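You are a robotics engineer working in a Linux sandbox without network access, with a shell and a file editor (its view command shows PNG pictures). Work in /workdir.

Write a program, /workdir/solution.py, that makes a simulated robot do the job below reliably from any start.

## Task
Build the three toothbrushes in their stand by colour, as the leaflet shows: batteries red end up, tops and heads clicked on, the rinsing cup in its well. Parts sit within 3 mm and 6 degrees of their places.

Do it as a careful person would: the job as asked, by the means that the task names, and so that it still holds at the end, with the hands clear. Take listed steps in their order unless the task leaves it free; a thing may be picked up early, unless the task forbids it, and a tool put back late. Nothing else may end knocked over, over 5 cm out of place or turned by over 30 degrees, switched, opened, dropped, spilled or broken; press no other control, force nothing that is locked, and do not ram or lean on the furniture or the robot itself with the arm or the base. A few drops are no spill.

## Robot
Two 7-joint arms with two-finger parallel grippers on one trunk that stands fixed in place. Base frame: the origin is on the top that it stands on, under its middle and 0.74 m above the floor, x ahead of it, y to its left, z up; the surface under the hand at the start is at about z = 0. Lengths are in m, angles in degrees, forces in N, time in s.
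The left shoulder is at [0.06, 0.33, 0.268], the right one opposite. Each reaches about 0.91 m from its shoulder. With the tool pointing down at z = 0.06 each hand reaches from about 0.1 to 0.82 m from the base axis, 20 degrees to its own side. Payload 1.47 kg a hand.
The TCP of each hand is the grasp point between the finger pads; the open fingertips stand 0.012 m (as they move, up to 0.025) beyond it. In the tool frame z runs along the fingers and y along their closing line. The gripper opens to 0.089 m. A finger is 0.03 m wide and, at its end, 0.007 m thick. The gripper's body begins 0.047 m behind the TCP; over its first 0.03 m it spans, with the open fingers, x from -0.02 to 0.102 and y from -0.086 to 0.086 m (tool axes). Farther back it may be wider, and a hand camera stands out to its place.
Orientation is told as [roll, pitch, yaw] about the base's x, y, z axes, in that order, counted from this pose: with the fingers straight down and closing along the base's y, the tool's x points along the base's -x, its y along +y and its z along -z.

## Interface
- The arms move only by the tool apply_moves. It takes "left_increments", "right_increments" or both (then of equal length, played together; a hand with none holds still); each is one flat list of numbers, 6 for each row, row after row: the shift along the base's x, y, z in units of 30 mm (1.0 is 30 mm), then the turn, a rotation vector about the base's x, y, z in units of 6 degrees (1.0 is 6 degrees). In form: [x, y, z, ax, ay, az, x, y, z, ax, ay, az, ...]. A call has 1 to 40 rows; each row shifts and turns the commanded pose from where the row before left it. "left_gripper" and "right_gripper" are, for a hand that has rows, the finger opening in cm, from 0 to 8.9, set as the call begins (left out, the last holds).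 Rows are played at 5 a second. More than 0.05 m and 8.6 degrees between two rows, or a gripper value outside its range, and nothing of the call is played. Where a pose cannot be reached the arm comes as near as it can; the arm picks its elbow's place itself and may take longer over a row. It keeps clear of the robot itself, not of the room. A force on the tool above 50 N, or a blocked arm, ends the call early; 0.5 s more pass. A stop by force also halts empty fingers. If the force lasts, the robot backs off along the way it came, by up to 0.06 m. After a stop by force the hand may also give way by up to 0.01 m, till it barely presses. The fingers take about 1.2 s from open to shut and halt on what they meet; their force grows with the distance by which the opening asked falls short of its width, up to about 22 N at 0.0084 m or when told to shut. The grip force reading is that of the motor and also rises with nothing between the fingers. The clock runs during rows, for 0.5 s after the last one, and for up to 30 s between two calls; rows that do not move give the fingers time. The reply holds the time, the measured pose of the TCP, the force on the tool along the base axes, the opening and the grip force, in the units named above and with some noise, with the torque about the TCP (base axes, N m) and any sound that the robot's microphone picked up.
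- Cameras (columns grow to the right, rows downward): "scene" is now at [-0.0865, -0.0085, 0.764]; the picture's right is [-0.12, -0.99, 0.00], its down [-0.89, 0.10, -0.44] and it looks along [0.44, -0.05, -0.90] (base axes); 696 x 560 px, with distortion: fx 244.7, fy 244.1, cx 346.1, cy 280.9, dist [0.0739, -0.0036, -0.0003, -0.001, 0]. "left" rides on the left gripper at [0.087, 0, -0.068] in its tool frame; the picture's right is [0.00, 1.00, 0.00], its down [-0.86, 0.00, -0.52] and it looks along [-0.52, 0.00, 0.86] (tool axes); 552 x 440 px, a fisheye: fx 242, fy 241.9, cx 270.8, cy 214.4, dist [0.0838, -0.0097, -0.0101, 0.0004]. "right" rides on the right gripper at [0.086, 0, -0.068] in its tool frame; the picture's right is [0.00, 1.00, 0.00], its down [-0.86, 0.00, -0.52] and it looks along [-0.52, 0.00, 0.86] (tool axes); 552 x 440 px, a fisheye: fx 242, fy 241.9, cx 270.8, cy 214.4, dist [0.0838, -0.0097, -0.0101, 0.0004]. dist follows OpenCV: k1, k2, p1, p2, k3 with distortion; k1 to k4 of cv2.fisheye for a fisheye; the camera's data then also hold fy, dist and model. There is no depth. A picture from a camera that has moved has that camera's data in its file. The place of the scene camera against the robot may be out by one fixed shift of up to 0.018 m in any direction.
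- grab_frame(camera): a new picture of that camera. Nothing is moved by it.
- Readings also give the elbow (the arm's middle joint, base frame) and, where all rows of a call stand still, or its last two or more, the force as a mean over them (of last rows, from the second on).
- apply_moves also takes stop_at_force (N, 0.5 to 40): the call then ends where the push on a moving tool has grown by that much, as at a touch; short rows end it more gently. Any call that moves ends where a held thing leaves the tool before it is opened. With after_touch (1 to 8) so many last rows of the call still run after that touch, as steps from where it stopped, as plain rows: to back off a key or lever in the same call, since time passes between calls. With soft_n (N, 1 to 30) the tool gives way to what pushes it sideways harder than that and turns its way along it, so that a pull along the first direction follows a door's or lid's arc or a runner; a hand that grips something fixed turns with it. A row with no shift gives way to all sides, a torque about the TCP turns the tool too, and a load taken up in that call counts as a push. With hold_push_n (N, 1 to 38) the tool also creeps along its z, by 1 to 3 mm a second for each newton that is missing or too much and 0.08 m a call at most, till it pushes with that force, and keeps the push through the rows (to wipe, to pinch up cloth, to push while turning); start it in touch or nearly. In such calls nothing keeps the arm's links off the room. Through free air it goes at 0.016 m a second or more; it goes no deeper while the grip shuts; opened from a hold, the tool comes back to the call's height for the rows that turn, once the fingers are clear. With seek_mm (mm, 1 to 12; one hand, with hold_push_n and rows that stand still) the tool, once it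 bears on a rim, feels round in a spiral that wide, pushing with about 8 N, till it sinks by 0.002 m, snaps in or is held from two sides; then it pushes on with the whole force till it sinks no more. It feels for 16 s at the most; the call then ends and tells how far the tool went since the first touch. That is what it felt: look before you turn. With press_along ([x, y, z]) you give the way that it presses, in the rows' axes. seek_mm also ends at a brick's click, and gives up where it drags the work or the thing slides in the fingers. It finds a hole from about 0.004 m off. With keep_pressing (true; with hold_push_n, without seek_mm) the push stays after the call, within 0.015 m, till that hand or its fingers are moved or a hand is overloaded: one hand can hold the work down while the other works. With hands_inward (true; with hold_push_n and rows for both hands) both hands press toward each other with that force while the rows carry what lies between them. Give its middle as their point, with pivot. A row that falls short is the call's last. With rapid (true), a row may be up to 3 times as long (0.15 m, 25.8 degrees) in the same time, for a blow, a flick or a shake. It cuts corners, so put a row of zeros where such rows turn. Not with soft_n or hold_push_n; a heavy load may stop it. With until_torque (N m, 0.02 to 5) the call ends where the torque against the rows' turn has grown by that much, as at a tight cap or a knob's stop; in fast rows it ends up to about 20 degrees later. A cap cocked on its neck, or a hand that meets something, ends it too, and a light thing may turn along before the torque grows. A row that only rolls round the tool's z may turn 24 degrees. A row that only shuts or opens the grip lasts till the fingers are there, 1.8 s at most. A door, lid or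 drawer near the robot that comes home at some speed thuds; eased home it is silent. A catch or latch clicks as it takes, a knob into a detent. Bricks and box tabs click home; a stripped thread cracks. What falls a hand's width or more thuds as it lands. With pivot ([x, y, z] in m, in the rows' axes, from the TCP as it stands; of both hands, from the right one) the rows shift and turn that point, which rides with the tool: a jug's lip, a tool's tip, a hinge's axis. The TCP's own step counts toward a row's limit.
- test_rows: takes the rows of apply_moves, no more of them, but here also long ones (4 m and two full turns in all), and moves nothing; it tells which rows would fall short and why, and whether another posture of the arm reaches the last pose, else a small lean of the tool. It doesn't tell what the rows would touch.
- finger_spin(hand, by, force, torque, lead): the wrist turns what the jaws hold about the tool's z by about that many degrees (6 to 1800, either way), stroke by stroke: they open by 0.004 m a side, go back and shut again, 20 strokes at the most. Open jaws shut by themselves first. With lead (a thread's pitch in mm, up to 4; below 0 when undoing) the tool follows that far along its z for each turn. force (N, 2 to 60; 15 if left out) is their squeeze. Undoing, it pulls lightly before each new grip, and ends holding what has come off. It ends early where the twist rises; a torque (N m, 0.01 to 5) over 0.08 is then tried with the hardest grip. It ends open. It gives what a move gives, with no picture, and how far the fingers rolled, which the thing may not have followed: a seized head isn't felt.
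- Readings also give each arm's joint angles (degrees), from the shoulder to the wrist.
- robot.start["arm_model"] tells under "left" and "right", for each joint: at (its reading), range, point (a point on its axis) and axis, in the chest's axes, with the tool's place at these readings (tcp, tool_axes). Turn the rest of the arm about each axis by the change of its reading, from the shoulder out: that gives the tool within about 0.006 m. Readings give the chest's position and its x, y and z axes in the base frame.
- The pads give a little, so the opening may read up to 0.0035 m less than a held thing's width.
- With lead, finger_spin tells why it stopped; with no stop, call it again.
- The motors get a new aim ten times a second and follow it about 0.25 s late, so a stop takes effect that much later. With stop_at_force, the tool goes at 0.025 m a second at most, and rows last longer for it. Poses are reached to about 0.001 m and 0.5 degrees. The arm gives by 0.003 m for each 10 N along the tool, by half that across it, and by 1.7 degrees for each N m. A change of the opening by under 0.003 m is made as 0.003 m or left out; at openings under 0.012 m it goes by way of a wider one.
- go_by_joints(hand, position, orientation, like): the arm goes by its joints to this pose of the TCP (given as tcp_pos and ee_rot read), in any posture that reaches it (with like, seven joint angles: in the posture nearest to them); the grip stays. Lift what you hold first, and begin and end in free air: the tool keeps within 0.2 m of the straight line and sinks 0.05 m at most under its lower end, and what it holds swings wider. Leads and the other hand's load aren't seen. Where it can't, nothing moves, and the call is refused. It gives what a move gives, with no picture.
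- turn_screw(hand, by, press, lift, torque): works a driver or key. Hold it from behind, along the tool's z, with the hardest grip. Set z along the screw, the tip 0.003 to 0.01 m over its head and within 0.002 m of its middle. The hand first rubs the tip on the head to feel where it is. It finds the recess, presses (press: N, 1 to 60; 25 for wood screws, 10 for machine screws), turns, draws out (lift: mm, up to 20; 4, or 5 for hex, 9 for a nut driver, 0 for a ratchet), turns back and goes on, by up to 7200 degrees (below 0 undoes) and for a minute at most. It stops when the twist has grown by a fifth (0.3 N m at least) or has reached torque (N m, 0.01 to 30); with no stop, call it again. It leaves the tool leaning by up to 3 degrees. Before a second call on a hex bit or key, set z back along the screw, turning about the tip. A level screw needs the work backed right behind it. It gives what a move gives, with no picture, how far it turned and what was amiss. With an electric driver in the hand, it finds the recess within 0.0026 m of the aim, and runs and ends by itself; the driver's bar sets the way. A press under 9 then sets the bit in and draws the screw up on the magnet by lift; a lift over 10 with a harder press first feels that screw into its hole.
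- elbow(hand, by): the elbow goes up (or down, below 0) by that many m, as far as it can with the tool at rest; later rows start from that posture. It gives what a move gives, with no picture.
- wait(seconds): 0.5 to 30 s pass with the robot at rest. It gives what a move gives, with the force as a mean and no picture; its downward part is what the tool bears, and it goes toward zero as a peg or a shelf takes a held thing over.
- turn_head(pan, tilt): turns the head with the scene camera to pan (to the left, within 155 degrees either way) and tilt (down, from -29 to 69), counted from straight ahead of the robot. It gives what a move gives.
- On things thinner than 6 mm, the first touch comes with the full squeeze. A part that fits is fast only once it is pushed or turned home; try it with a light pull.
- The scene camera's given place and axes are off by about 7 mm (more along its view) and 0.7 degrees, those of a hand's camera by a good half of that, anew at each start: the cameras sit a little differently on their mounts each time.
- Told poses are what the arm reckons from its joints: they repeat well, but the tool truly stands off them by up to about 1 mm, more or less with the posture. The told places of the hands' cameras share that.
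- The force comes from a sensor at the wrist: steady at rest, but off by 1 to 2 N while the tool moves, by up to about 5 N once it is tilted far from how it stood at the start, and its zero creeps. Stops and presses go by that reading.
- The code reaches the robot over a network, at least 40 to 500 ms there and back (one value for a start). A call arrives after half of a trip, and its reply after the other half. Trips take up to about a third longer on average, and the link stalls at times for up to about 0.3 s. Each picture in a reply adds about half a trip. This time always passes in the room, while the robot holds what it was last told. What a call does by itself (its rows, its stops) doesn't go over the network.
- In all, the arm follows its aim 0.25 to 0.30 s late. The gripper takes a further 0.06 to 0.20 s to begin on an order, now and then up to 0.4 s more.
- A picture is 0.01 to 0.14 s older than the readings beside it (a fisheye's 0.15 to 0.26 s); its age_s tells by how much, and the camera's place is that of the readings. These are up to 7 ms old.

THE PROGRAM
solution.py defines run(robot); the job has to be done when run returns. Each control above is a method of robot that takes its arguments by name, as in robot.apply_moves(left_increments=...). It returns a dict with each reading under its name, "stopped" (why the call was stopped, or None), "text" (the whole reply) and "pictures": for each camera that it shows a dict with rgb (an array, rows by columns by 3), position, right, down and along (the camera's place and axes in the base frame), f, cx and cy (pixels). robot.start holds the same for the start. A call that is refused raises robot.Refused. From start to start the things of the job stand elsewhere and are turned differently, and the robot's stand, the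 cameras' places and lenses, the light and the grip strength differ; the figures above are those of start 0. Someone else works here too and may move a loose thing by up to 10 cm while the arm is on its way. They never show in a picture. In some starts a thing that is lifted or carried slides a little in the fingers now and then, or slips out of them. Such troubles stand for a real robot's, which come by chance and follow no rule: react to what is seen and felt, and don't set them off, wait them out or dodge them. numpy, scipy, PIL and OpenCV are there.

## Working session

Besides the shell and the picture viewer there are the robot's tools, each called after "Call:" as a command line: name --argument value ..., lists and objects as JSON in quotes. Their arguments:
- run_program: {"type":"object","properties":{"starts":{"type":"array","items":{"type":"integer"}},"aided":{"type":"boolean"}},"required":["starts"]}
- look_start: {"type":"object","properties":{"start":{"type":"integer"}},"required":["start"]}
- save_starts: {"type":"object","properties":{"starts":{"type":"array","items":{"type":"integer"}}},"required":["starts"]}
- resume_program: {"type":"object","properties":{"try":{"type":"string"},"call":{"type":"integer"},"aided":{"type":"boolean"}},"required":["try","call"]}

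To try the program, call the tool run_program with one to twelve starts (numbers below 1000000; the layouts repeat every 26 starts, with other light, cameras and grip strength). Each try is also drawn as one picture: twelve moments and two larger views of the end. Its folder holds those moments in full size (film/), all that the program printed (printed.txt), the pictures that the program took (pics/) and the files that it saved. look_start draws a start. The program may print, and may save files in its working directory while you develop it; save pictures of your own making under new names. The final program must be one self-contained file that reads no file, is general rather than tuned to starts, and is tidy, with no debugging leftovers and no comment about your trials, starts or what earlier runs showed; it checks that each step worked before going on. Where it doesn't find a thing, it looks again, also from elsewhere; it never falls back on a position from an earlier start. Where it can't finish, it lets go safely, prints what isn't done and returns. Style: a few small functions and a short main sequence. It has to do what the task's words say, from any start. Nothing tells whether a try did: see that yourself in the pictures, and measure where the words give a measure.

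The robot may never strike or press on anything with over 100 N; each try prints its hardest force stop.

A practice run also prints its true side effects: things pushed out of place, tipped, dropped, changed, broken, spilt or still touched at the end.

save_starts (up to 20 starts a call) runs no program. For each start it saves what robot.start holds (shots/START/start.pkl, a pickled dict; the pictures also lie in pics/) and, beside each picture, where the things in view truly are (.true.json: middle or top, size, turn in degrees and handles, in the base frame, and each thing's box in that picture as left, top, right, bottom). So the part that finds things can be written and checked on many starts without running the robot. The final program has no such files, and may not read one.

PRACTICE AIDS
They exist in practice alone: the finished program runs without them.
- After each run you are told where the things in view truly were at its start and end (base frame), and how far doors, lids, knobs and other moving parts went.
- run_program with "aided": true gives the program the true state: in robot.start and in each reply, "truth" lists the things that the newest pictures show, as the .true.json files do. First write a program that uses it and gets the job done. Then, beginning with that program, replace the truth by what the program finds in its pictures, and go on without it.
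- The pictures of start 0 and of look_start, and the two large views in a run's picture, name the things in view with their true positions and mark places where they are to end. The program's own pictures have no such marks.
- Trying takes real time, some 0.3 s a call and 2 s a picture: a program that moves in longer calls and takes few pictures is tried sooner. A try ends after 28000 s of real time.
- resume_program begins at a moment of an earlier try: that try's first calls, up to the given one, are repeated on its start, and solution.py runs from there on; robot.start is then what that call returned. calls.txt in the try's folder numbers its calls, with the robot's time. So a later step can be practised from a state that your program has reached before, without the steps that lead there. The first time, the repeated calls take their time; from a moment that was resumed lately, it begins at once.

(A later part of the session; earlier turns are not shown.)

```bash
cd /workdir && sed -n 900,1333p solution.py
```

```text
        self.calibrate(views)
        self.find_fixtures(views)
        self.find_loose_parts(views)

    def find_fallen(self, views, part):
        """Takes a pose at any height and slope for the part if that fits the views clearly better than its present one."""
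        def free(points):
            clear = ~covers(self.leaflet, LEAFLET, points)
            for other, T in self.resting(part):
                local = put(inv(T), points) - [0, 0, other.kind.middle]
                clear &= (norm(local[..., :2], axis=-1) > other.kind.width / 2) | (abs(local[..., 2]) > .6 * other.kind.length)
            return clear

        T, score = find_fallen(views, part, free)
        if score > max(.35, 0 if part.pose is None else 1.15 * refit(views, part, part.pose, (2,))[1]):
            part.pose = T

    def search(self, part):
        """Looks for a part on its seat and all over the table; from other places too if it is not found."""
        views, part.built, part.lost = [], False, False
        for outlooks in (OUTLOOKS, OTHER_OUTLOOKS):
            views += self.look_round(outlooks)
            self.find_fixtures(views)
            self.find_loose_parts(views)
            self.find_fallen(views, part)
            if self.shows_seated(self.look_at(self.seat(part)), part):
                part.pose, part.built = self.seat(part), part.clicked or not part.kind.click
            elif part.pose is not None and not upright(part.pose):
                middle = put(part.pose, np.array([0, 0, part.kind.middle])) * [1, 1, 0]
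                views += [self.look_at(pose(middle, slope_of(part.pose)[0] + side), ANY_SIDE) for side in (-90, 90)]
                self.find_fallen(views, part)
            if part.pose is not None:
                return
        raise Setback(f'the {part} is nowhere to be seen')

    def measure_stand(self, view):
        """Takes the stand's place anew from a close view of its rings and of what is built so far."""
        pieces = RINGS + [(put(inv(self.stand) @ self.seat(part), points), colour) for part in self.parts
                          if part.built and part.kind is not BATTERY for points, colour in part.pieces]
        T, match = fit([view], pieces, self.stand, on_table(3 * MM, turn=1), .029, (7, 5, 3, 2))
        if match > .4:
            self.stand = T
        return match > .4

    def shows_seated(self, view, part):
        self.measure_stand(view)
        seat = self.seat(part)
        T, match = fit([view], part.pieces, seat, np.diag([MM, MM, MM, 0, 0, 0]), part.kind.rim, (4, 3, 2))
        last = part.pieces[-1][0]
        tinted = shares([view], put(T, (last + last.mean(0)) / 2), part.tint).mean()
        return match > (.2 if part.kind is BATTERY else .35) and tinted > .06 and apart(T, seat) < 4 * MM

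    def face_top(self, top):
        """Finds which way a standing top faces, going round it till its button shows. Gives the likely error in degrees."""
        for _ in range(6):
            view = self.look_at(top.pose)
            T = relocate(view, top)
            front, shown = faced([view], top, T)
            top.pose = front if shown > .28 else T @ pose(yaw=90)
            if abs(wrapped(yaw_of(top.pose) - yaw_of(T))) < 30:
                x, y, _ = put(inv(front), view.frame[:3, 3])
                return 1 + (np.degrees(np.arctan2(y, -x)) / 17) ** 2
        raise Setback(f'the button of the {top} is not to be seen')

    def face_head(self, head):
        """Finds which way a standing head faces, with the camera straight above it."""
        head.pose, likeness = crown_faced(self.look_at(head.pose, ANY_SIDE, backs=[-.087]), head.pose)
        if likeness < .55:
            raise Setback(f'the bristles of the {head} are not to be seen')


def relocate(view, part):
    """The pose of a resting part as a close view shows it."""
    T, score = refit([view], part, part.pose)
    if score < (.3 if upright(T) else .4):
        raise Setback(f'the {part} is not where it was')
    return T


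# ---------------------------------------------------------------- choosing a hand and a grasp

def between_pads(part, hold):
    """Where the part begins and ends along the fingers' closing line, as far as the pads reach."""
    x, y, z = put(hold, np.concatenate([points for points, _ in part.pieces] + [[[0, 0, part.kind.length]]])).T
    return np.percentile(y[(abs(x) < 15 * MM) & (z > -fingertips(part.kind.width))], [0, 100])


def wide(part, hold):
    """An opening that clears the part."""
    return min(OPEN, 1.15 * (part.kind.length if abs(hold[1, 2]) > .5 else part.kind.width) + 10 * MM)


def upright_grasps(part):
    """Hand poses on a standing part, each with a cost: the pads are best kept off a top's button."""
    for yaw, pitch in product(range(-180, 180, 180 if part.kind is HEAD else 15), (0, -20, 20, -35, 35)):
        if part.kind is not HEAD or pitch == 0:
            cost = 6 * (part.kind is TOP and 30 < abs(yaw) < 150)
            yield part.pose @ pose((0, 0, part.kind.pinch), yaw, pitch) @ pose((0, 0, 10 * MM)), cost


def lying_grasp(part, along, aside, yaw, lean):
    """A hand pose on a lying part, so far along it from its foot and so far beside its axis.

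    The fingertips stay just clear of the table, or of where the table would be if the part lay flat on it.
    """
    kind = part.kind
    table = part.pose @ inv(pose((0, 0, kind.lying[0]), pitch=kind.lying[1]) @ pose(yaw=-90))
    height = max(3 * MM, kind.width / 2 - 13 * MM) + 15 * MM * np.sin(np.radians(abs(lean)))
    return table @ pose((along, aside, height), yaw, lean) @ pose((0, 0, fingertips(kind.length if yaw % 180 else kind.width)))


def righting_grasps(part, leans=range(35, 56, 5)):
    """Grasps near the foot of a lying part that lean toward its upper end."""
    along = max(18 * MM, .75 * part.kind.width - 4 * MM)
    return [(lying_grasp(part, along, 0, yaw, sign * lean), 0) for lean in leans for yaw, sign in ((0, 1), (180, -1))]


def shifting_grasps(part):
    """Grasps anywhere along a lying part or, for one that lies against something, by its two ends."""
    length, leans = part.kind.length, range(-40, 41, 20)
    for share, (yaw, sign), lean in product((.1, .2, .35, .5, .7, .85), ((0, 1), (180, -1)), leans):
        if (share - .5) * lean < 6.5:       # else the pads would only catch its end
            yield lying_grasp(part, share * length, 0, yaw, sign * lean), 7 * abs(share - .35)
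    for aside, yaw, lean in product((-11, -6, 0, 6, 11), (90, -90), leans[1:-1]):
        yield lying_grasp(part, length / 2, aside * MM, yaw, lean), 10 + abs(aside) / 3


def standing_places(bench, part):
    """Upright poses on the table with nothing near them, each with a cost for how far off it is."""
    obstacles = bench.obstacles(part)[::2, :2]
    return [(pose(place, yaw), 2 * norm(place - part.pose[:3, 3]) + 10 * max(abs(place[1]) - .48, 0))
            for place in lattice(range(200, 641, 40), range(-560, 561, 40), [0])
            if norm(obstacles - place[:2], axis=1).min() > .075 for yaw in range(0, 360, 30)]


def lying_places(bench, part):
    """Lying poses on the table, each with a cost for how hard it is to stand the part up from there."""
    obstacles, boxes, options = bench.obstacles(part), hand_boxes(wide(part, pose())), []
    for place, cost in standing_places(bench, part):
        T = lying_pose(part.kind, place[:3, 3], yaw_of(place))
        _, (grasp, _) = righting_grasps(Part(part.kind, part.colour, T), [40])
        options.append((cost + min(hand.arm.effort(grasp) for hand in bench.hands), T, grasp))
    return [(T, cost + crowding(grasp, boxes, obstacles)) for cost, T, grasp in cheapest(options, 200)]


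def choose(bench, part, grasps, targets, dearest=np.inf, hands=None):
    """The easiest (hand, part's pose in that hand, target) for taking the part to one of the targets, or None."""
    known, options, tried = {}, [], set()
    at_start = bench.obstacles(part)
    at_end = bench.obstacles(part, *[other for other in bench.parts if other.built and other.colour == part.colour])

    def key(hand, T):
        return hand, np.round(T + 1e-7, 3).tobytes()

    def tightness(hand, T, boxes, obstacles):
        if key(hand, T) not in known:
            known[key(hand, T)] = np.inf if hand.arm.posture(T) is None else max(
                crowding(raised(T, height), boxes, obstacles) for height in (0, .03, HOVER))
        return known[key(hand, T)]

    for (grasp, cost), hand in product(grasps, hands or bench.hands):
        arm, hold, best = hand.arm, inv(grasp) @ part.pose, (np.inf, None)
        boxes = hand_boxes(wide(part, hold))
        if arm.effort(grasp) < np.inf and tightness(hand, grasp, boxes, at_start) < np.inf:
            ends = [(T, T @ inv(hold), extra) for T, extra in targets]
            ends = [(extra + arm.effort(end) + abs(arm.twist(end) - arm.twist(grasp)) / 600, T, end) for T, end, extra in ends]
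            for least, T, end in cheapest(ends, 60):
                if least < best[0] and least + tightness(hand, end, boxes, at_end) < best[0]:
                    best = least + tightness(hand, end, boxes, at_end), T
            cost += arm.effort(grasp) + tightness(hand, grasp, boxes, at_start) + best[0]
            options.append((cost, hand, hold, boxes, best[1]))
    for cost, hand, hold, boxes, T in cheapest(options, len(options)):
        stops = (part.pose @ inv(hold), boxes), (T @ inv(hold), boxes_of(np.ptp(between_pads(part, hold)), part, hold))
        if cost < dearest and key(hand, T @ inv(hold)) not in tried and bench.can_visit(hand, *stops[hand.load is part:]):
            return hand, hold, T
        tried.add(key(hand, T @ inv(hold)))


# ---------------------------------------------------------------- the work

TAPS = [(0, 0), (1.5, 0), (-1.5, 0), (3, 0), (-3, 0), *product((.8, -.8, 2.4, -2.4), (1.6, -1.6))]     # mm, in the hand's axes


def grasp(bench, hand, part, hold):
    """Looks at the part from above its grasp, goes down and grips it."""
    hand.set_opening(wide(part, hold))
    bench.travel(hand, raised(part.pose @ inv(hold), HOVER))
    part.pose = relocate(hand.look(), part)
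    hand.move(raised(part.pose @ inv(hold), HOVER))
    if hand.lower(HOVER, force=4):
        raise Setback(f'the fingers met something on their way down to the {part}')
    part.handled = True
    width = np.ptp(between_pads(part, hold))
    hand.set_opening(max(width - part.kind.squeeze, 0))
    if not -5 * MM < hand.opening - width < 8 * MM:
        hand.set_opening(wide(part, hold))
        raise Setback(f'the fingers did not close on the {part}')
    hand.load, hand.hold = part, inv(hand.pose) @ part.pose
    hand.hold[1, 3] -= between_pads(part, hand.hold).mean()


def pick_up(bench, hand, part, hold):
    grasp(bench, hand, part, hold)
    part.clicked = False
    hand.lift(HOVER)


def let_go(hand):
    part, hand.load = hand.load, None
    hand.set_opening(wide(part, hand.hold))
    hand.lift(HOVER)


def set_down(bench, hand, target):
    bench.travel(hand, raised(target @ inv(hand.hold), HOVER))
    hand.lower(HOVER + .01, force=3)
    hand.load.pose = target
    let_go(hand)
    bench.park()


def carry(bench, part, plan):
    if plan is None:
        raise Setback(f'no hand can get at the {part}')
    hand, hold, target = plan
    pick_up(bench, hand, part, hold)
    set_down(bench, hand, target)


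def stand_up(bench, part):
    """Stands a lying part on the table. If no hand can lean over it, it is only laid somewhere better."""
    carry(bench, part, choose(bench, part, righting_grasps(part), standing_places(bench, part), dearest=9)
          or choose(bench, part, shifting_grasps(part), lying_places(bench, part)))


def lower_into(hand, above):
    """Lowers the held part from the hand's pose above its seat; if it catches, the hand presses and then feels round."""
    kind = hand.load.kind
    hand.line_up(above)
    touched = hand.lower(hand.held[2, 3] - kind.seat + 8 * MM, force=4)
    for feeling in ({}, {'seek_mm': 5}):
        if hand.held[2, 3] > kind.entered:
            hand.press(6, **feeling)
    if hand.held[2, 3] > kind.entered:
        hand.check_load()
    return touched and hand.held[2, 3] < kind.entered + 1.5 * MM


def feel_shaft(hand, above, gripped):
    """Sets the held head lightly on the shaft's tip, beside its hole. That tells whether it has slid since it was gripped."""
    hand.line_up(above @ pose((0, 4.5 * MM, 0)))
    if not hand.lower(.018, force=3):
        raise Setback(f'the {hand.load} does not meet its shaft')
    slid = max((hand.pose @ gripped)[2, 3] - HEAD.rim, 0)
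    hand.hold[2, 3] = gripped[2, 3] - slid
    hand.lift(.02)
    if slid > 1.4 * MM:
        raise Setback(f'the {hand.load} has slid in the fingers and may have turned')


def lower_onto_shaft(hand, above):
    """Lowers the held head at its best guess and then at places around that, till it sinks onto the shaft."""
    for ahead, aside in TAPS:
        hand.line_up(above @ pose((ahead * MM, aside * MM, 0)))
        touched = hand.lower(.016, force=3)
        if hand.held[2, 3] < HEAD.entered:
            return touched
        hand.lift(5 * MM)
    return False


def insert(bench, hand, turn):
    """Puts the held part on its seat, turned by so much against the stand, and clicks it home if it is that kind."""
    part, kind, gripped = hand.load, hand.load.kind, hand.hold

    def over_rim(height):
        return raised(bench.seat(part) @ pose(yaw=turn) @ inv(hand.hold), kind.rim - kind.seat + height)

    bench.travel(hand, over_rim(.04))
    if not bench.measure_stand(hand.check_load()):
        raise Setback('the stand is not where it was')
    hand.move(over_rim(.04), still=2)
    unloaded = hand.support
    if kind is HEAD:
        feel_shaft(hand, over_rim(.01), gripped)
        bench.measure_stand(hand.check_load(slide=0, shift=2 * MM))
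    if not (lower_onto_shaft(hand, over_rim(5 * MM)) if kind is HEAD else lower_into(hand, over_rim(.01))):
        raise Setback(f'the {part} does not go in')
    for factor in (1, 1.25, 1.5):
        if kind.click and not part.clicked:
            hand.press(factor * kind.click)
    hand.ease(unloaded)
    if kind.click and not part.clicked:
        raise Setback(f'the {part} does not click')
    part.pose = bench.seat(part)
    let_go(hand)


def pass_on(bench, part):
    """Stands a part nearer to its seat and turned like it, where a hand can take it in another way."""
    bench.park()
    seat = bench.seat(part)
    places = [(T, 80 * apart(T, seat) ** 2) for T, _ in standing_places(bench, part)]
    carry(bench, part, choose(bench, part, upright_grasps(part), places))


def build_in(bench, part):
    """Takes a standing part to its seat, or on toward it if no hand can go the whole way with ease."""
    turns = range(0, 360, 15) if part.kind.mark is None else [0]
    seats = [(bench.seat(part) @ pose(yaw=turn), 0) for turn in turns]
    plan = choose(bench, part, upright_grasps(part), seats, dearest=np.inf if part.handled else 15)
    if plan is None and part.handled:
        bench.make_room(bench.seat(part))
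        plan = choose(bench, part, upright_grasps(part), seats)
    if plan is None:
        pass_on(bench, part)
        return
    hand, hold, target = plan
    pick_up(bench, hand, part, hold)
    insert(bench, hand, yaw_of(inv(bench.stand) @ target))
    if not bench.shows_seated(hand.look(), part):
        raise Setback(f'the {part} is not seen in its place')
    part.built = True
    bench.park()


def turn_to_front(bench, top):
    """Checks that a built top's button faces the stand's front, and turns it there if it does not."""
    for _ in range(3):
        doubt = bench.face_top(top)
        target = pose(top.pose[:3, 3], yaw_of(bench.stand))
        if abs(yaw_of(inv(target) @ top.pose)) < 2 + doubt:
            return
        plan = choose(bench, top, upright_grasps(top), [(target, 0)])
        if plan:
            hand, hold, _ = plan
            grasp(bench, hand, top, hold)
            top.pose = pose(hand.held[:3, 3], yaw_of(bench.stand))
            hand.play(top.pose @ inv(hand.hold), still=2)
            let_go(hand)
            bench.park()
    raise Setback(f'the {top} does not face the front')


def put_aside(bench, hand):
    """Sets the held part down on a free place or, if there is no way to one, on whatever is under the hand."""
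    part = hand.load
    part.pose = hand.held
    for places in (standing_places, lying_places):
        plan = hand.load and choose(bench, part, [(hand.pose, 0)], places(bench, part), hands=[hand])
        if plan:
            with suppress(Setback):
                set_down(bench, hand, plan[2])
    if hand.load:
        for _ in range(5):
            if hand.lower(.08, force=3):
                break
        let_go(hand)


def clear_hands(bench):
    """Lifts the hands out of whatever they were doing, sets down what they hold and parks them."""
    for hand in bench.hands:
        if hand.load and (hand.load.built or hand.load.clicked):
            let_go(hand)
        if hand.pose[2, 3] < .25:
            hand.play(raised(hand.pose, HOVER), stride=.02)
        if hand.load:
            put_aside(bench, hand)
    bench.park()


def place(bench, part):
    """All that it takes to bring a part from where it was found to its place."""
    for _ in range(5):
        if part.built:
            if part.kind is TOP:
                turn_to_front(bench, part)
            return
        if not upright(part.pose):
            stand_up(bench, part)
            continue
        if part.kind is TOP:
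            bench.face_top(part)
        elif part.kind is HEAD and not bench.on_peg(part):
            bench.face_head(part)
        build_in(bench, part)
    raise Setback(f'the {part} does not get to its place')


def finish(bench, part):
    """Tries to place a part, looking for it anew after each setback, and tells whether that worked."""
    for _ in range(3):
        try:
            clear_hands(bench)
            if part.lost or part.pose is None:
                bench.search(part)
            place(bench, part)
            return True
        except Setback as setback:
            print(f'{setback}; looking again')
            part.lost = True
    return False


def do_step(bench, parts):
    """Places the parts of one step of the leaflet. One that gives trouble waits till the others are out of its way."""
    for _ in range(3):
        parts = [part for part in parts if not finish(bench, part)]
    if parts:
        raise Setback(f'the {parts[0]} cannot be built in')


def check_result(bench):
    """Looks once more at the heads and the cup, and puts right what is not in its place."""
    for part in bench.parts:
        if part.kind in (HEAD, CUP) and not bench.shows_seated(bench.look_at(bench.seat(part)), part):
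            part.lost = True
            do_step(bench, [part])


def run(robot):
    bench = Bench(robot)
    try:
        bench.get_ready()
        for kind in (GRIP, BATTERY, TOP, HEAD, CUP):
            do_step(bench, [part for part in bench.parts if part.kind is kind])
        check_result(bench)
    except (Setback, robot.Refused) as trouble:
        print(f'giving up: {trouble}')
        with suppress(Setback, robot.Refused):
            clear_hands(bench)
    missing = ', '.join(str(part) for part in bench.parts if part.lost or not part.built)
    print(f'not done: {missing}' if missing else 'the toothbrushes are built and the cup is in its well')
```

Call:
run_program --starts '[2002,2003,2004,2005,2006,2007,2008,2009,2010,2021,2025,2011]'

```text
start 2002: the program ran to its end; ended at 1670 s after 838 calls; force stops 0; side effects: none; picture: runs/044_start2002/film.png
truly, at the start (base frame, m): toothbrush stand middle [0.217, 0.034, 0.015], turned -28.0 degrees; rinsing cup middle [0.231, -0.31, 0.041], turned 156.0 degrees; blue brush grip middle [0.46, 0.051, 0.037], turned 73.0 degrees; battery middle [0.287, -0.246, 0.025], turned -157.0 degrees; pink brush grip middle [0.343, 0.182, 0.037], turned 94.0 degrees; battery middle [0.354, -0.301, 0.025], turned 146.0 degrees; green brush grip middle [0.393, 0.086, 0.037], turned 117.0 degrees; battery middle [0.543, -0.172, 0.025], turned 138.0 degrees; blue motor top middle [0.285, 0.333, 0.014], turned -86.0 degrees; blue brush head middle [0.4, -0.176, 0.054], turned -89.0 degrees; pink motor top middle [0.456, 0.188, 0.014], turned -146.0 degrees; pink brush head middle [0.4, -0.226, 0.054], turned -89.0 degrees; green motor top middle [0.382, 0.363, 0.014], turned 50.0 degrees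; green brush head middle [0.399, -0.126, 0.054], turned -89.0 degrees; parts block middle [0.373, -0.177, 0.016], turned -89.0 degrees; leaflet middle [0.653, 0.074, 0.133], turned -89.0 degrees
truly, at the end (base frame, m): toothbrush stand middle [0.217, 0.034, 0.015], turned -28.0 degrees; rinsing cup middle [0.298, -0.004, 0.051], turned 159.0 degrees; blue brush grip middle [0.133, 0.083, 0.047], turned 31.0 degrees; pink brush grip middle [0.186, 0.054, 0.047], turned 50.0 degrees; green brush grip middle [0.238, 0.027, 0.047], turned 90.0 degrees; blue motor top middle [0.133, 0.083, 0.113], turned -27.0 degrees; blue brush head middle [0.132, 0.081, 0.171], turned -28.0 degrees; pink motor top middle [0.186, 0.054, 0.113], turned -28.0 degrees; pink brush head middle [0.185, 0.053, 0.171], turned -27.0 degrees; green motor top middle [0.238, 0.027, 0.113], turned -27.0 degrees; green brush head middle [0.238, 0.026, 0.171], turned -28.0 degrees
the blue head has slid in the fingers and may have turned; looking again
the green head has slid in the fingers and may have turned; looking again
the green head has slid in the fingers and may have turned; looking again
the toothbrushes are built and the cup is in its well

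start 2003: the program ran to its end; ended at 1112 s after 625 calls; force stops 0; side effects: none; picture: runs/044_start2003/film.png
truly, at the start (base frame, m): toothbrush stand middle [0.25, -0.072, 0.015], turned -79.0 degrees; rinsing cup middle [0.293, -0.472, 0.041], turned -76.0 degrees; blue brush grip middle [0.25, 0.159, 0.037], turned 37.0 degrees; battery middle [0.429, -0.153, 0.025], turned -38.0 degrees; pink brush grip middle [0.367, 0.065, 0.037], turned -101.0 degrees; battery middle [0.211, -0.363, 0.025], turned 109.0 degrees; green brush grip middle [0.363, 0.005, 0.037], turned -125.0 degrees; battery middle [0.139, -0.241, 0.025], turned 173.0 degrees; blue motor top middle [0.27, 0.272, 0.014], turned -163.0 degrees; blue brush head middle [0.444, -0.309, 0.054], turned -93.0 degrees; pink motor top middle [0.327, 0.119, 0.014], turned 6.0 degrees; pink brush head middle [0.442, -0.359, 0.054], turned -93.0 degrees; green motor top middle [0.429, 0.208, 0.014], turned 102.0 degrees; green brush head middle [0.447, -0.259, 0.054], turned -93.0 degrees; leaflet middle [0.601, -0.043, 0.133], turned -94.0 degrees; parts block middle [0.418, -0.308, 0.016], turned -93.0 degrees
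truly, at the end (base frame, m): toothbrush stand middle [0.25, -0.072, 0.015], turned -79.0 degrees; rinsing cup middle [0.272, -0.159, 0.051], turned -4.0 degrees; blue brush grip middle [0.236, 0.025, 0.047], turned 18.0 degrees; pink brush grip middle [0.247, -0.034, 0.047], turned -121.0 degrees; green brush grip middle [0.259, -0.093, 0.047], turned -129.0 degrees; blue motor top middle [0.236, 0.025, 0.113], turned -79.0 degrees; blue brush head middle [0.234, 0.025, 0.171], turned -79.0 degrees; pink motor top middle [0.247, -0.034, 0.113], turned -79.0 degrees; pink brush head middle [0.246, -0.034, 0.171], turned -79.0 degrees; green motor top middle [0.259, -0.093, 0.113], turned -77.0 degrees; green brush head middle [0.257, -0.093, 0.171], turned -78.0 degrees; parts block middle [0.417, -0.307, 0.016], turned -92.0 degrees
the toothbrushes are built and the cup is in its well

start 2004: the program ran to its end; ended at 1389 s after 742 calls; force stops 0; side effects: none; picture: runs/044_start2004/film.png
truly, at the start (base frame, m): toothbrush stand middle [0.307, 0.04, 0.015], turned 91.0 degrees; rinsing cup middle [0.135, -0.432, 0.041], turned 21.0 degrees; blue brush grip middle [0.123, 0.075, 0.037], turned 117.0 degrees; battery middle [0.344, -0.205, 0.025], turned 149.0 degrees; pink brush grip middle [0.14, 0.178, 0.037], turned -168.0 degrees; battery middle [0.426, -0.143, 0.025], turned -54.0 degrees; green brush grip middle [0.181, 0.24, 0.037], turned -175.0 degrees; battery middle [0.54, -0.363, 0.025], turned 17.0 degrees; blue motor top middle [0.394, 0.363, 0.014], turned -65.0 degrees; blue brush head middle [0.448, -0.364, 0.054], turned -66.0 degrees; pink motor top middle [0.472, -0.041, 0.014], turned -127.0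 degrees; pink brush head middle [0.468, -0.41, 0.054], turned -66.0 degrees; green motor top middle [0.429, 0.111, 0.014], turned 73.0 degrees; green brush head middle [0.428, -0.318, 0.054], turned -66.0 degrees; parts block middle [0.424, -0.375, 0.016], turned -66.0 degrees; leaflet middle [0.641, -0.112, 0.133], turned -87.0 degrees
truly, at the end (base frame, m): toothbrush stand middle [0.307, 0.04, 0.015], turned 91.0 degrees; rinsing cup middle [0.301, 0.13, 0.051], turned 126.0 degrees; blue brush grip middle [0.303, -0.057, 0.047], turned 132.0 degrees; pink brush grip middle [0.303, 0.003, 0.047], turned -166.0 degrees; green brush grip middle [0.302, 0.063, 0.047], turned 156.0 degrees; blue motor top middle [0.303, -0.057, 0.113], turned 91.0 degrees; blue brush head middle [0.305, -0.057, 0.171], turned 91.0 degrees; pink motor top middle [0.303, 0.003, 0.113], turned 93.0 degrees; pink brush head middle [0.305, 0.003, 0.171], turned 91.0 degrees; green motor top middle [0.302, 0.063, 0.113], turned 92.0 degrees; green brush head middle [0.304, 0.063, 0.171], turned 91.0 degrees; parts block middle [0.422, -0.373, 0.016], turned -66.0 degrees
the pink top slipped out of the fingers; looking again
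the pink head has slid in the fingers and may have turned; looking again
the toothbrushes are built and the cup is in its well

start 2005: the program ran to its end; ended at 1209 s after 643 calls; force stops 0; side effects: none; picture: runs/044_start2005/film.png
truly, at the start (base frame, m): toothbrush stand middle [0.275, 0.072, 0.015], turned 89.0 degrees; rinsing cup middle [0.272, -0.187, 0.041], turned 68.0 degrees; blue brush grip middle [0.464, 0.11, 0.037], turned 106.0 degrees; battery middle [0.435, -0.249, 0.025], turned 51.0 degrees; pink brush grip middle [0.482, 0.17, 0.037], turned -71.0 degrees; battery middle [0.41, -0.187, 0.025], turned -55.0 degrees; green brush grip middle [0.196, 0.45, 0.037], turned 37.0 degrees; battery middle [0.17, -0.071, 0.025], turned 76.0 degrees; blue motor top middle [0.276, 0.357, 0.014], turned 158.0 degrees; blue brush head middle [0.486, -0.067, 0.054], turned -110.0 degrees; pink motor top middle [0.381, 0.206, 0.014], turned -45.0 degrees; pink brush head middle [0.469, -0.115, 0.054], turned -110.0 degrees; green motor top middle [0.469, 0.396, 0.014], turned -141.0 degrees; green brush head middle [0.503, -0.02, 0.054], turned -110.0 degrees; leaflet middle [0.659, 0.102, 0.133], turned -89.0 degrees; parts block middle [0.461, -0.059, 0.016], turned -110.0 degrees
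truly, at the end (base frame, m): toothbrush stand middle [0.275, 0.072, 0.015], turned 89.0 degrees; rinsing cup middle [0.273, 0.162, 0.051], turned 96.0 degrees; blue brush grip middle [0.268, -0.026, 0.047], turned 75.0 degrees; pink brush grip middle [0.27, 0.034, 0.047], turned -100.0 degrees; green brush grip middle [0.271, 0.093, 0.047], turned -69.0 degrees; blue motor top middle [0.268, -0.026, 0.113], turned 89.0 degrees; blue brush head middle [0.27, -0.026, 0.171], turned 89.0 degrees; pink motor top middle [0.27, 0.034, 0.113], turned 87.0 degrees; pink brush head middle [0.272, 0.034, 0.171], turned 89.0 degrees; green motor top middle [0.271, 0.093, 0.113], turned 89.0 degrees; green brush head middle [0.273, 0.093, 0.171], turned 88.0 degrees
the toothbrushes are built and the cup is in its well

start 2006: the program ran to its end; ended at 1146 s after 649 calls; force stops 0; side effects: none; picture: runs/044_start2006/film.png
truly, at the start (base frame, m): toothbrush stand middle [0.198, -0.062, 0.015], turned 14.0 degrees; rinsing cup middle [0.129, -0.43, 0.041], turned -29.0 degrees; blue brush grip middle [0.223, 0.061, 0.037], turned -29.0 degrees; battery middle [0.532, -0.085, 0.025], turned 5.0 degrees; pink brush grip middle [0.384, 0.004, 0.037], turned -16.0 degrees; battery middle [0.419, -0.346, 0.025], turned -155.0 degrees; green brush grip middle [0.479, 0.204, 0.037], turned 177.0 degrees; battery middle [0.327, -0.202, 0.025], turned -99.0 degrees; blue motor top middle [0.402, 0.274, 0.014], turned 41.0 degrees; blue brush head middle [0.535, -0.282, 0.054], turned -101.0 degrees; pink motor top middle [0.351, 0.079, 0.014], turned -52.0 degrees; pink brush head middle [0.525, -0.331, 0.054], turned -101.0 degrees;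 green motor top middle [0.3, 0.132, 0.014], turned 106.0 degrees; green brush head middle [0.544, -0.232, 0.054], turned -101.0 degrees; parts block middle [0.509, -0.277, 0.016], turned -101.0 degrees; leaflet middle [0.663, 0.066, 0.133], turned -89.0 degrees
truly, at the end (base frame, m): toothbrush stand middle [0.198, -0.062, 0.015], turned 14.0 degrees; rinsing cup middle [0.285, -0.036, 0.051], turned 44.0 degrees; blue brush grip middle [0.103, -0.082, 0.047], turned -16.0 degrees; pink brush grip middle [0.161, -0.067, 0.047], turned 14.0 degrees; green brush grip middle [0.22, -0.052, 0.047], turned 132.0 degrees; blue motor top middle [0.103, -0.082, 0.113], turned 14.0 degrees; blue brush head middle [0.104, -0.083, 0.171], turned 14.0 degrees; pink motor top middle [0.161, -0.067, 0.113], turned 14.0 degrees; pink brush head middle [0.161, -0.069, 0.171], turned 14.0 degrees; green motor top middle [0.22, -0.052, 0.113], turned 14.0 degrees; green brush head middle [0.22, -0.054, 0.171], turned 14.0 degrees; parts block middle [0.508, -0.276, 0.016], turned -101.0 degrees
the toothbrushes are built and the cup is in its well

start 2007: the program ran to its end; ended at 1311 s after 712 calls; force stops 0; side effects: none; picture: runs/044_start2007/film.png
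truly, at the start (base frame, m): toothbrush stand middle [0.229, -0.038, 0.015], turned -16.0 degrees; rinsing cup middle [0.166, -0.3, 0.041], turned 88.0 degrees; blue brush grip middle [0.457, 0.004, 0.037], turned 162.0 degrees; battery middle [0.183, -0.159, 0.025], turned -144.0 degrees; pink brush grip middle [0.237, 0.178, 0.037], turned 49.0 degrees; battery middle [0.288, -0.226, 0.025], turned 99.0 degrees; green brush grip middle [0.318, 0.1, 0.037], turned 51.0 degrees; battery middle [0.453, -0.075, 0.025], turned 23.0 degrees; blue motor top middle [0.286, 0.329, 0.014], turned -83.0 degrees; blue brush head middle [0.427, -0.258, 0.054], turned -83.0 degrees; pink motor top middle [0.434, 0.171, 0.014], turned 144.0 degrees; pink brush head middle [0.433, -0.307, 0.054], turned -83.0 degrees; green motor top middle [0.508, 0.244, 0.014], turned 97.0 degrees; green brush head middle [0.42, -0.208, 0.054], turned -83.0 degrees; parts block middle [0.4, -0.261, 0.016], turned -83.0 degrees; leaflet middle [0.666, 0.045, 0.133], turned -91.0 degrees
truly, at the end (base frame, m): toothbrush stand middle [0.229, -0.038, 0.015], turned -16.0 degrees; rinsing cup middle [0.317, -0.059, 0.051], turned 90.0 degrees; blue brush grip middle [0.137, -0.007, 0.047], turned -158.0 degrees; pink brush grip middle [0.195, -0.024, 0.047], turned 18.0 degrees; green brush grip middle [0.252, -0.04, 0.047], turned 51.0 degrees; blue motor top middle [0.137, -0.007, 0.113], turned -16.0 degrees; blue brush head middle [0.136, -0.008, 0.171], turned -15.0 degrees; pink motor top middle [0.195, -0.024, 0.113], turned -17.0 degrees; pink brush head middle [0.194, -0.026, 0.171], turned -13.0 degrees; green motor top middle [0.252, -0.04, 0.113], turned -16.0 degrees; green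 brush head middle [0.252, -0.041, 0.171], turned -16.0 degrees; parts block middle [0.4, -0.261, 0.016], turned -83.0 degrees
the pink top slipped out of the fingers; looking again
the toothbrushes are built and the cup is in its well

start 2008: the program ran to its end; ended at 1112 s after 661 calls; force stops 0; side effects: none; picture: runs/044_start2008/film.png
truly, at the start (base frame, m): toothbrush stand middle [0.319, 0.076, 0.015], turned -82.0 degrees; rinsing cup middle [0.203, -0.249, 0.041], turned 172.0 degrees; blue brush grip middle [0.544, 0.434, 0.037], turned -126.0 degrees; battery middle [0.425, -0.366, 0.025], turned -171.0 degrees; pink brush grip middle [0.212, 0.09, 0.037], turned 14.0 degrees; battery middle [0.309, -0.105, 0.025], turned -158.0 degrees; green brush grip middle [0.426, 0.148, 0.037], turned -85.0 degrees; battery middle [0.16, 0.09, 0.025], turned 102.0 degrees; blue motor top middle [0.27, 0.468, 0.014], turned 32.0 degrees; blue brush head middle [0.44, -0.175, 0.054], turned -96.0 degrees; pink motor top middle [0.24, 0.292, 0.014], turned -169.0 degrees; pink brush head middle [0.436, -0.225, 0.054], turned -96.0 degrees; green motor top middle [0.297, 0.387, 0.014], turned -171.0 degrees; green brush head middle [0.445, -0.125, 0.054], turned -96.0 degrees; leaflet middle [0.567, 0.149, 0.133], turned -93.0 degrees; parts block middle [0.414, -0.172, 0.016], turned -96.0 degrees
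truly, at the end (base frame, m): toothbrush stand middle [0.319, 0.076, 0.015], turned -82.0 degrees; rinsing cup middle [0.337, -0.013, 0.051], turned 90.0 degrees; blue brush grip middle [0.31, 0.174, 0.047], turned -165.0 degrees; pink brush grip middle [0.318, 0.114, 0.047], turned 54.0 degrees; green brush grip middle [0.327, 0.055, 0.047], turned -107.0 degrees; blue motor top middle [0.31, 0.174, 0.113], turned -81.0 degrees; blue brush head middle [0.308, 0.174, 0.171], turned -82.0 degrees; pink motor top middle [0.318, 0.114, 0.113], turned -82.0 degrees; pink brush head middle [0.317, 0.114, 0.171], turned -83.0 degrees; green motor top middle [0.327, 0.055, 0.113], turned -81.0 degrees; green brush head middle [0.325, 0.055, 0.171], turned -83.0 degrees
the toothbrushes are built and the cup is in its well

start 2009: the program ran to its end; ended at 1183 s after 644 calls; force stops 0; side effects: none; picture: runs/044_start2009/film.png
truly, at the start (base frame, m): toothbrush stand middle [0.379, -0.165, 0.015], turned -164.0 degrees; rinsing cup middle [0.296, -0.53, 0.041], turned -140.0 degrees; blue brush grip middle [0.173, 0.225, 0.037], turned 125.0 degrees; battery middle [0.334, -0.339, 0.025], turned -34.0 degrees; pink brush grip middle [0.389, 0.078, 0.037], turned -15.0 degrees; battery middle [0.238, -0.44, 0.025], turned -83.0 degrees; green brush grip middle [0.265, 0.286, 0.037], turned 129.0 degrees; battery middle [0.212, -0.207, 0.025], turned 54.0 degrees; blue motor top middle [0.47, 0.2, 0.014], turned -3.0 degrees; blue brush head middle [0.462, -0.42, 0.054], turned -99.0 degrees; pink motor top middle [0.306, -0.021, 0.037], turned -87.0 degrees; pink brush head middle [0.454, -0.47, 0.054], turned -99.0 degrees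; green motor top middle [0.319, 0.035, 0.037], turned -76.0 degrees; green brush head middle [0.469, -0.371, 0.054], turned -99.0 degrees; parts block middle [0.436, -0.416, 0.016], turned -99.0 degrees; leaflet middle [0.651, -0.159, 0.133], turned -86.0 degrees
truly, at the end (base frame, m): toothbrush stand middle [0.379, -0.165, 0.015], turned -164.0 degrees; rinsing cup middle [0.293, -0.193, 0.051], turned -65.0 degrees; blue brush grip middle [0.475, -0.142, 0.047], turned -100.0 degrees; pink brush grip middle [0.416, -0.158, 0.047], turned -42.0 degrees; green brush grip middle [0.359, -0.174, 0.047], turned 129.0 degrees; blue motor top middle [0.475, -0.142, 0.113], turned -165.0 degrees; blue brush head middle [0.474, -0.141, 0.171], turned -164.0 degrees; pink motor top middle [0.416, -0.158, 0.113], turned -163.0 degrees; pink brush head middle [0.416, -0.157, 0.171], turned -165.0 degrees; green motor top middle [0.359, -0.174, 0.113], turned -164.0 degrees; green brush head middle [0.358, -0.173, 0.171], turned -165.0 degrees; parts block middle [0.435, -0.416, 0.016], turned -99.0 degrees
the green head has slid in the fingers and may have turned; looking again
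the toothbrushes are built and the cup is in its well

start 2010: the program ran to its end; ended at 1126 s after 646 calls; force stops 0; side effects: none; picture: runs/044_start2010/film.png
truly, at the start (base frame, m): toothbrush stand middle [0.226, 0.132, 0.015], turned 140.0 degrees; rinsing cup middle [0.336, -0.335, 0.041], turned -131.0 degrees; blue brush grip middle [0.335, 0.304, 0.037], turned -108.0 degrees; battery middle [0.125, -0.179, 0.025], turned 115.0 degrees; pink brush grip middle [0.497, 0.326, 0.037], turned 91.0 degrees; battery middle [0.521, -0.064, 0.025], turned -38.0 degrees; green brush grip middle [0.232, 0.499, 0.037], turned -99.0 degrees; battery middle [0.406, 0.051, 0.025], turned 66.0 degrees; blue motor top middle [0.48, 0.404, 0.014], turned 138.0 degrees; blue brush head middle [0.408, -0.183, 0.054], turned -99.0 degrees; pink motor top middle [0.446, 0.233, 0.014], turned 105.0 degrees; pink brush head middle [0.4, -0.232, 0.054], turned -99.0 degrees; green motor top middle [0.361, 0.383, 0.014], turned -116.0 degrees; green brush head middle [0.416, -0.133, 0.054], turned -99.0 degrees; leaflet middle [0.66, 0.115, 0.133], turned -90.0 degrees; parts block middle [0.382, -0.178, 0.016], turned -99.0 degrees
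truly, at the end (base frame, m): toothbrush stand middle [0.226, 0.132, 0.015], turned 140.0 degrees; rinsing cup middle [0.154, 0.188, 0.051], turned 99.0 degrees; blue brush grip middle [0.297, 0.066, 0.047], turned -146.0 degrees; pink brush grip middle [0.251, 0.106, 0.047], turned 34.0 degrees; green brush grip middle [0.205, 0.144, 0.047], turned 161.0 degrees; blue motor top middle [0.297, 0.066, 0.113], turned 141.0 degrees; blue brush head middle [0.298, 0.068, 0.171], turned 141.0 degrees; pink motor top middle [0.251, 0.106, 0.113], turned 137.0 degrees; pink brush head middle [0.252, 0.107, 0.171], turned 140.0 degrees; green motor top middle [0.205, 0.144, 0.113], turned 139.0 degrees; green brush head middle [0.206, 0.145, 0.171], turned 141.0 degrees
the toothbrushes are built and the cup is in its well

start 2021: the program ran to its end; ended at 1219 s after 675 calls; force stops 0; side effects: none; picture: runs/044_start2021/film.png
truly, at the start (base frame, m): toothbrush stand middle [0.273, 0.11, 0.015], turned 134.0 degrees; rinsing cup middle [0.135, -0.193, 0.041], turned 158.0 degrees; blue brush grip middle [0.453, 0.239, 0.037], turned -173.0 degrees; battery middle [0.292, -0.084, 0.025], turned -147.0 degrees; pink brush grip middle [0.192, 0.379, 0.037], turned -141.0 degrees; battery middle [0.238, -0.059, 0.025], turned -41.0 degrees; green brush grip middle [0.285, 0.316, 0.037], turned 105.0 degrees; battery middle [0.339, -0.292, 0.025], turned -5.0 degrees; blue motor top middle [0.416, 0.482, 0.014], turned -61.0 degrees; blue brush head middle [0.497, -0.168, 0.054], turned -96.0 degrees; pink motor top middle [0.391, 0.302, 0.014], turned 179.0 degrees; pink brush head middle [0.492, -0.218, 0.054], turned -96.0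 degrees; green motor top middle [0.438, 0.415, 0.014], turned 89.0 degrees; green brush head middle [0.503, -0.119, 0.054], turned -96.0 degrees; parts block middle [0.471, -0.166, 0.016], turned -96.0 degrees; leaflet middle [0.66, 0.094, 0.133], turned -91.0 degrees
truly, at the end (base frame, m): toothbrush stand middle [0.273, 0.11, 0.015], turned 134.0 degrees; rinsing cup middle [0.208, 0.172, 0.051], turned -25.0 degrees; blue brush grip middle [0.338, 0.037, 0.047], turned 157.0 degrees; pink brush grip middle [0.296, 0.08, 0.047], turned 158.0 degrees; green brush grip middle [0.255, 0.124, 0.047], turned 58.0 degrees; blue motor top middle [0.338, 0.037, 0.113], turned 134.0 degrees; blue brush head middle [0.339, 0.039, 0.171], turned 134.0 degrees; pink motor top middle [0.296, 0.08, 0.113], turned 134.0 degrees; pink brush head middle [0.297, 0.082, 0.171], turned 134.0 degrees; green motor top middle [0.255, 0.124, 0.113], turned 134.0 degrees; green brush head middle [0.256, 0.125, 0.171], turned 136.0 degrees
the toothbrushes are built and the cup is in its well

start 2025: the program ran to its end; ended at 1732 s after 1014 calls; force stops 0; side effects: none; picture: runs/044_start2025/film.png
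truly, at the start (base frame, m): toothbrush stand middle [0.198, -0.153, 0.015], turned 4.0 degrees; rinsing cup middle [0.408, -0.525, 0.041], turned 22.0 degrees; blue brush grip middle [0.276, 0.052, 0.037], turned -27.0 degrees; battery middle [0.299, -0.024, 0.025], turned 134.0 degrees; pink brush grip middle [0.388, 0.195, 0.037], turned -95.0 degrees; battery middle [0.417, -0.449, 0.025], turned 26.0 degrees; green brush grip middle [0.383, 0.148, 0.037], turned 84.0 degrees; battery middle [0.318, -0.243, 0.025], turned 70.0 degrees; blue motor top middle [0.278, 0.273, 0.014], turned -147.0 degrees; blue brush head middle [0.469, -0.272, 0.054], turned -72.0 degrees; pink motor top middle [0.452, 0.104, 0.014], turned 107.0 degrees; pink brush head middle [0.485, -0.319, 0.054], turned -72.0 degrees; green motor top middle [0.146, 0.1, 0.014], turned -41.0 degrees; green brush head middle [0.454, -0.224, 0.054], turned -72.0 degrees; parts block middle [0.444, -0.28, 0.016], turned -72.0 degrees; leaflet middle [0.653, -0.066, 0.133], turned -87.0 degrees
truly, at the end (base frame, m): toothbrush stand middle [0.198, -0.153, 0.015], turned 4.0 degrees; rinsing cup middle [0.288, -0.142, 0.051], turned 57.0 degrees; blue brush grip middle [0.101, -0.155, 0.047], turned -3.0 degrees; pink brush grip middle [0.161, -0.151, 0.047], turned 4.0 degrees; green brush grip middle [0.22, -0.147, 0.047], turned 75.0 degrees; blue motor top middle [0.101, -0.155, 0.113], turned 5.0 degrees; blue brush head middle [0.101, -0.157, 0.171], turned 4.0 degrees; pink motor top middle [0.161, -0.151, 0.113], turned 5.0 degrees; pink brush head middle [0.161, -0.153, 0.171], turned 6.0 degrees; green motor top middle [0.22, -0.147, 0.113], turned 6.0 degrees; green brush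 head middle [0.221, -0.148, 0.171], turned 4.0 degrees; parts block middle [0.444, -0.281, 0.016], turned -73.0 degrees
the pink top slipped out of the fingers; looking again
the pink top slipped out of the fingers; looking again
the blue head slipped out of the fingers; looking again
the pink head has slid in the fingers and may have turned; looking again
the toothbrushes are built and the cup is in its well

start 2011: the program ran to its end; ended at 1115 s after 659 calls; force stops 0; side effects: none; picture: runs/044_start2011/film.png
truly, at the start (base frame, m): toothbrush stand middle [0.262, -0.031, 0.015], turned 75.0 degrees; rinsing cup middle [0.272, -0.414, 0.041], turned -2.0 degrees; blue brush grip middle [0.531, 0.315, 0.037], turned -97.0 degrees; battery middle [0.425, -0.067, 0.025], turned 137.0 degrees; pink brush grip middle [0.206, 0.33, 0.037], turned 64.0 degrees; battery middle [0.385, -0.063, 0.025], turned -168.0 degrees; green brush grip middle [0.402, 0.322, 0.037], turned -40.0 degrees; battery middle [0.42, -0.01, 0.025], turned -89.0 degrees; blue motor top middle [0.607, 0.305, 0.014], turned -27.0 degrees; blue brush head middle [0.482, -0.241, 0.054], turned -101.0 degrees; pink motor top middle [0.418, 0.173, 0.014], turned -138.0 degrees; pink brush head middle [0.472, -0.29, 0.054], turned -101.0 degrees; green motor top middle [0.437, 0.265, 0.014], turned 178.0 degrees; green brush head middle [0.491, -0.192, 0.054], turned -101.0 degrees; parts block middle [0.456, -0.236, 0.016], turned -101.0 degrees; leaflet middle [0.672, 0.028, 0.133], turned -92.0 degrees
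truly, at the end (base frame, m): toothbrush stand middle [0.262, -0.031, 0.015], turned 75.0 degrees; rinsing cup middle [0.281, 0.057, 0.051], turned 89.0 degrees; blue brush grip middle [0.232, -0.124, 0.047], turned -156.0 degrees; pink brush grip middle [0.248, -0.066, 0.047], turned 109.0 degrees; green brush grip middle [0.263, -0.008, 0.047], turned -99.0 degrees; blue motor top middle [0.232, -0.124, 0.113], turned 75.0 degrees; blue brush head middle [0.234, -0.124, 0.171], turned 75.0 degrees; pink motor top middle [0.248, -0.066, 0.113], turned 74.0 degrees; pink brush head middle [0.25, -0.066, 0.171], turned 75.0 degrees; green motor top middle [0.263, -0.008, 0.113], turned 74.0 degrees; green brush head middle [0.265, -0.008, 0.171], turned 75.0 degrees; parts block middle [0.455, -0.235, 0.016], turned -100.0 degrees
the toothbrushes are built and the cup is in its well
```

```bash
cd /workdir && cat dev/chk.py && python3 dev/chk.py <<'EOF'
2002 217 34 -28 | 298 -4 | 133 83 -27 132 81 -28 186 54 -28 185 53 -27 238 27 -27 238 26 -28
2003 250 -72 -79 | 272 -159 | 236 25 -79 234 25 -79 247 -34 -79 246 -34 -79 259 -93 -77 257 -93 -78
2004 307 40 91 | 301 130 | 303 -57 91 305 -57 91 303 3 93 305 3 91 302 63 92 304 63 91
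2005 275 72 89 | 273 162 | 268 -26 89 270 -26 89 270 34 87 272 34 89 271 93 89 273 93 88
2006 198 -62 14 | 285 -36 | 103 -82 14 104 -83 14 161 -67 14 161 -69 14 220 -52 14 220 -54 14
2007 229 -38 -16 | 317 -59 | 137 -7 -16 136 -8 -15 195 -24 -17 194 -26 -13 252 -40 -16 252 -41 -16
2008 319 76 -82 | 337 -13 | 310 174 -81 308 174 -82 318 114 -82 317 114 -83 327 55 -81 325 55 -83
2009 379 -165 -164 | 293 -193 | 475 -142 -165 474 -141 -164 416 -158 -163 416 -157 -165 359 -174 -164 358 -173 -165
2010 226 132 140 | 154 188 | 297 66 141 298 68 141 251 106 137 252 107 140 205 144 139 206 145 141
2021 273 110 134 | 208 172 | 338 37 134 339 39 134 296 80 134 297 82 134 255 124 134 256 125 136
2025 198 -153 4 | 288 -142 | 101 -155 5 101 -157 4 161 -151 5 161 -153 6 220 -147 6 221 -148 4
2011 262 -31 75 | 281 57 | 232 -124 75 234 -124 75 248 -66 74 250 -66 75 263 -8 74 265 -8 75
EOF
```

```text
"""stdin: start sx sy syaw | cup x y | (grip x y, top yaw, head x y yaw) x3 ; in mm and degrees"""
import sys,numpy as np
for l in sys.stdin:
    v=list(map(float,l.replace('|',' ').split()))
    if not v: continue
    s,sx,sy,yaw,cx,cy=v[:6]; a=np.radians(yaw+90); R=np.array([[np.cos(a),-np.sin(a)],[np.sin(a),np.cos(a)]])
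    loc=lambda x,y:R.T@[x-sx,y-sy]+[-4.5,-37.25]
    cup=loc(cx,cy)-[0,-126.5]; g=[];h=[];t=[]
    for k,w in enumerate((60,0,-60)):
        gx,gy,ty,hx,hy,hyaw=v[6+6*k:12+6*k]
        g.append(np.hypot(*(loc(gx,gy)-[0,w]))); h.append(np.hypot(*(loc(hx,hy)-[-1.7,w]))); t+=[(ty-yaw+180)%360-180,(hyaw-yaw+180)%360-180]
    print(int(s),'cup',np.round(cup,1),'grips',np.round(g,1),'heads',np.round(h,1),'yaw',np.abs(t).max())
2002 cup [-0.  -0.1] grips [0.7 1.5 1.2] heads [1.2 1.  0.5] yaw 1.0
2003 cup [ 0.5 -0.3] grips [0.7 0.7 0.5] heads [1.  1.  0.8] yaw 2.0
2004 cup [-0.1 -0.8] grips [1.2 0.4 0.3] heads [0.9 0.3 0.4] yaw 2.0
2005 cup [-0.9 -0.7] grips [1.2 0.8 1.8] heads [1.  0.9 1.8] yaw 2.0
2006 cup [-0.3 -1.5] grips [1.  0.4 1. ] heads [1.1 0.7 0.6] yaw 0.0
2007 cup [-0.4 -1.1] grips [0.3 0.8 0.1] heads [0.6 1.  0.7] yaw 3.0
2008 cup [ 0.9 -1.4] grips [1.1 0.6 1. ] heads [1.3 0.8 1.1] yaw 1.0
2009 cup [-1.3 -1.1] grips [1.4 1.1 1.7] heads [0.8 0.6 1. ] yaw 1.0
2010 cup [-1.1 -1.9] grips [0.6 1.5 1.1] heads [1.  1.3 0.9] yaw 3.0
2021 cup [-0.8 -0.5] grips [0.7 0.4 1.3] heads [1.  0.8 1. ] yaw 2.0
2025 cup [ 0.2 -1.3] grips [0.4 0.5 0.4] heads [0.2 0.4 0.8] yaw 2.0
2011 cup [-0.1 -0.7] grips [0.5 0.2 0.6] heads [0.2 0.4 0.4] yaw 1.0
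```

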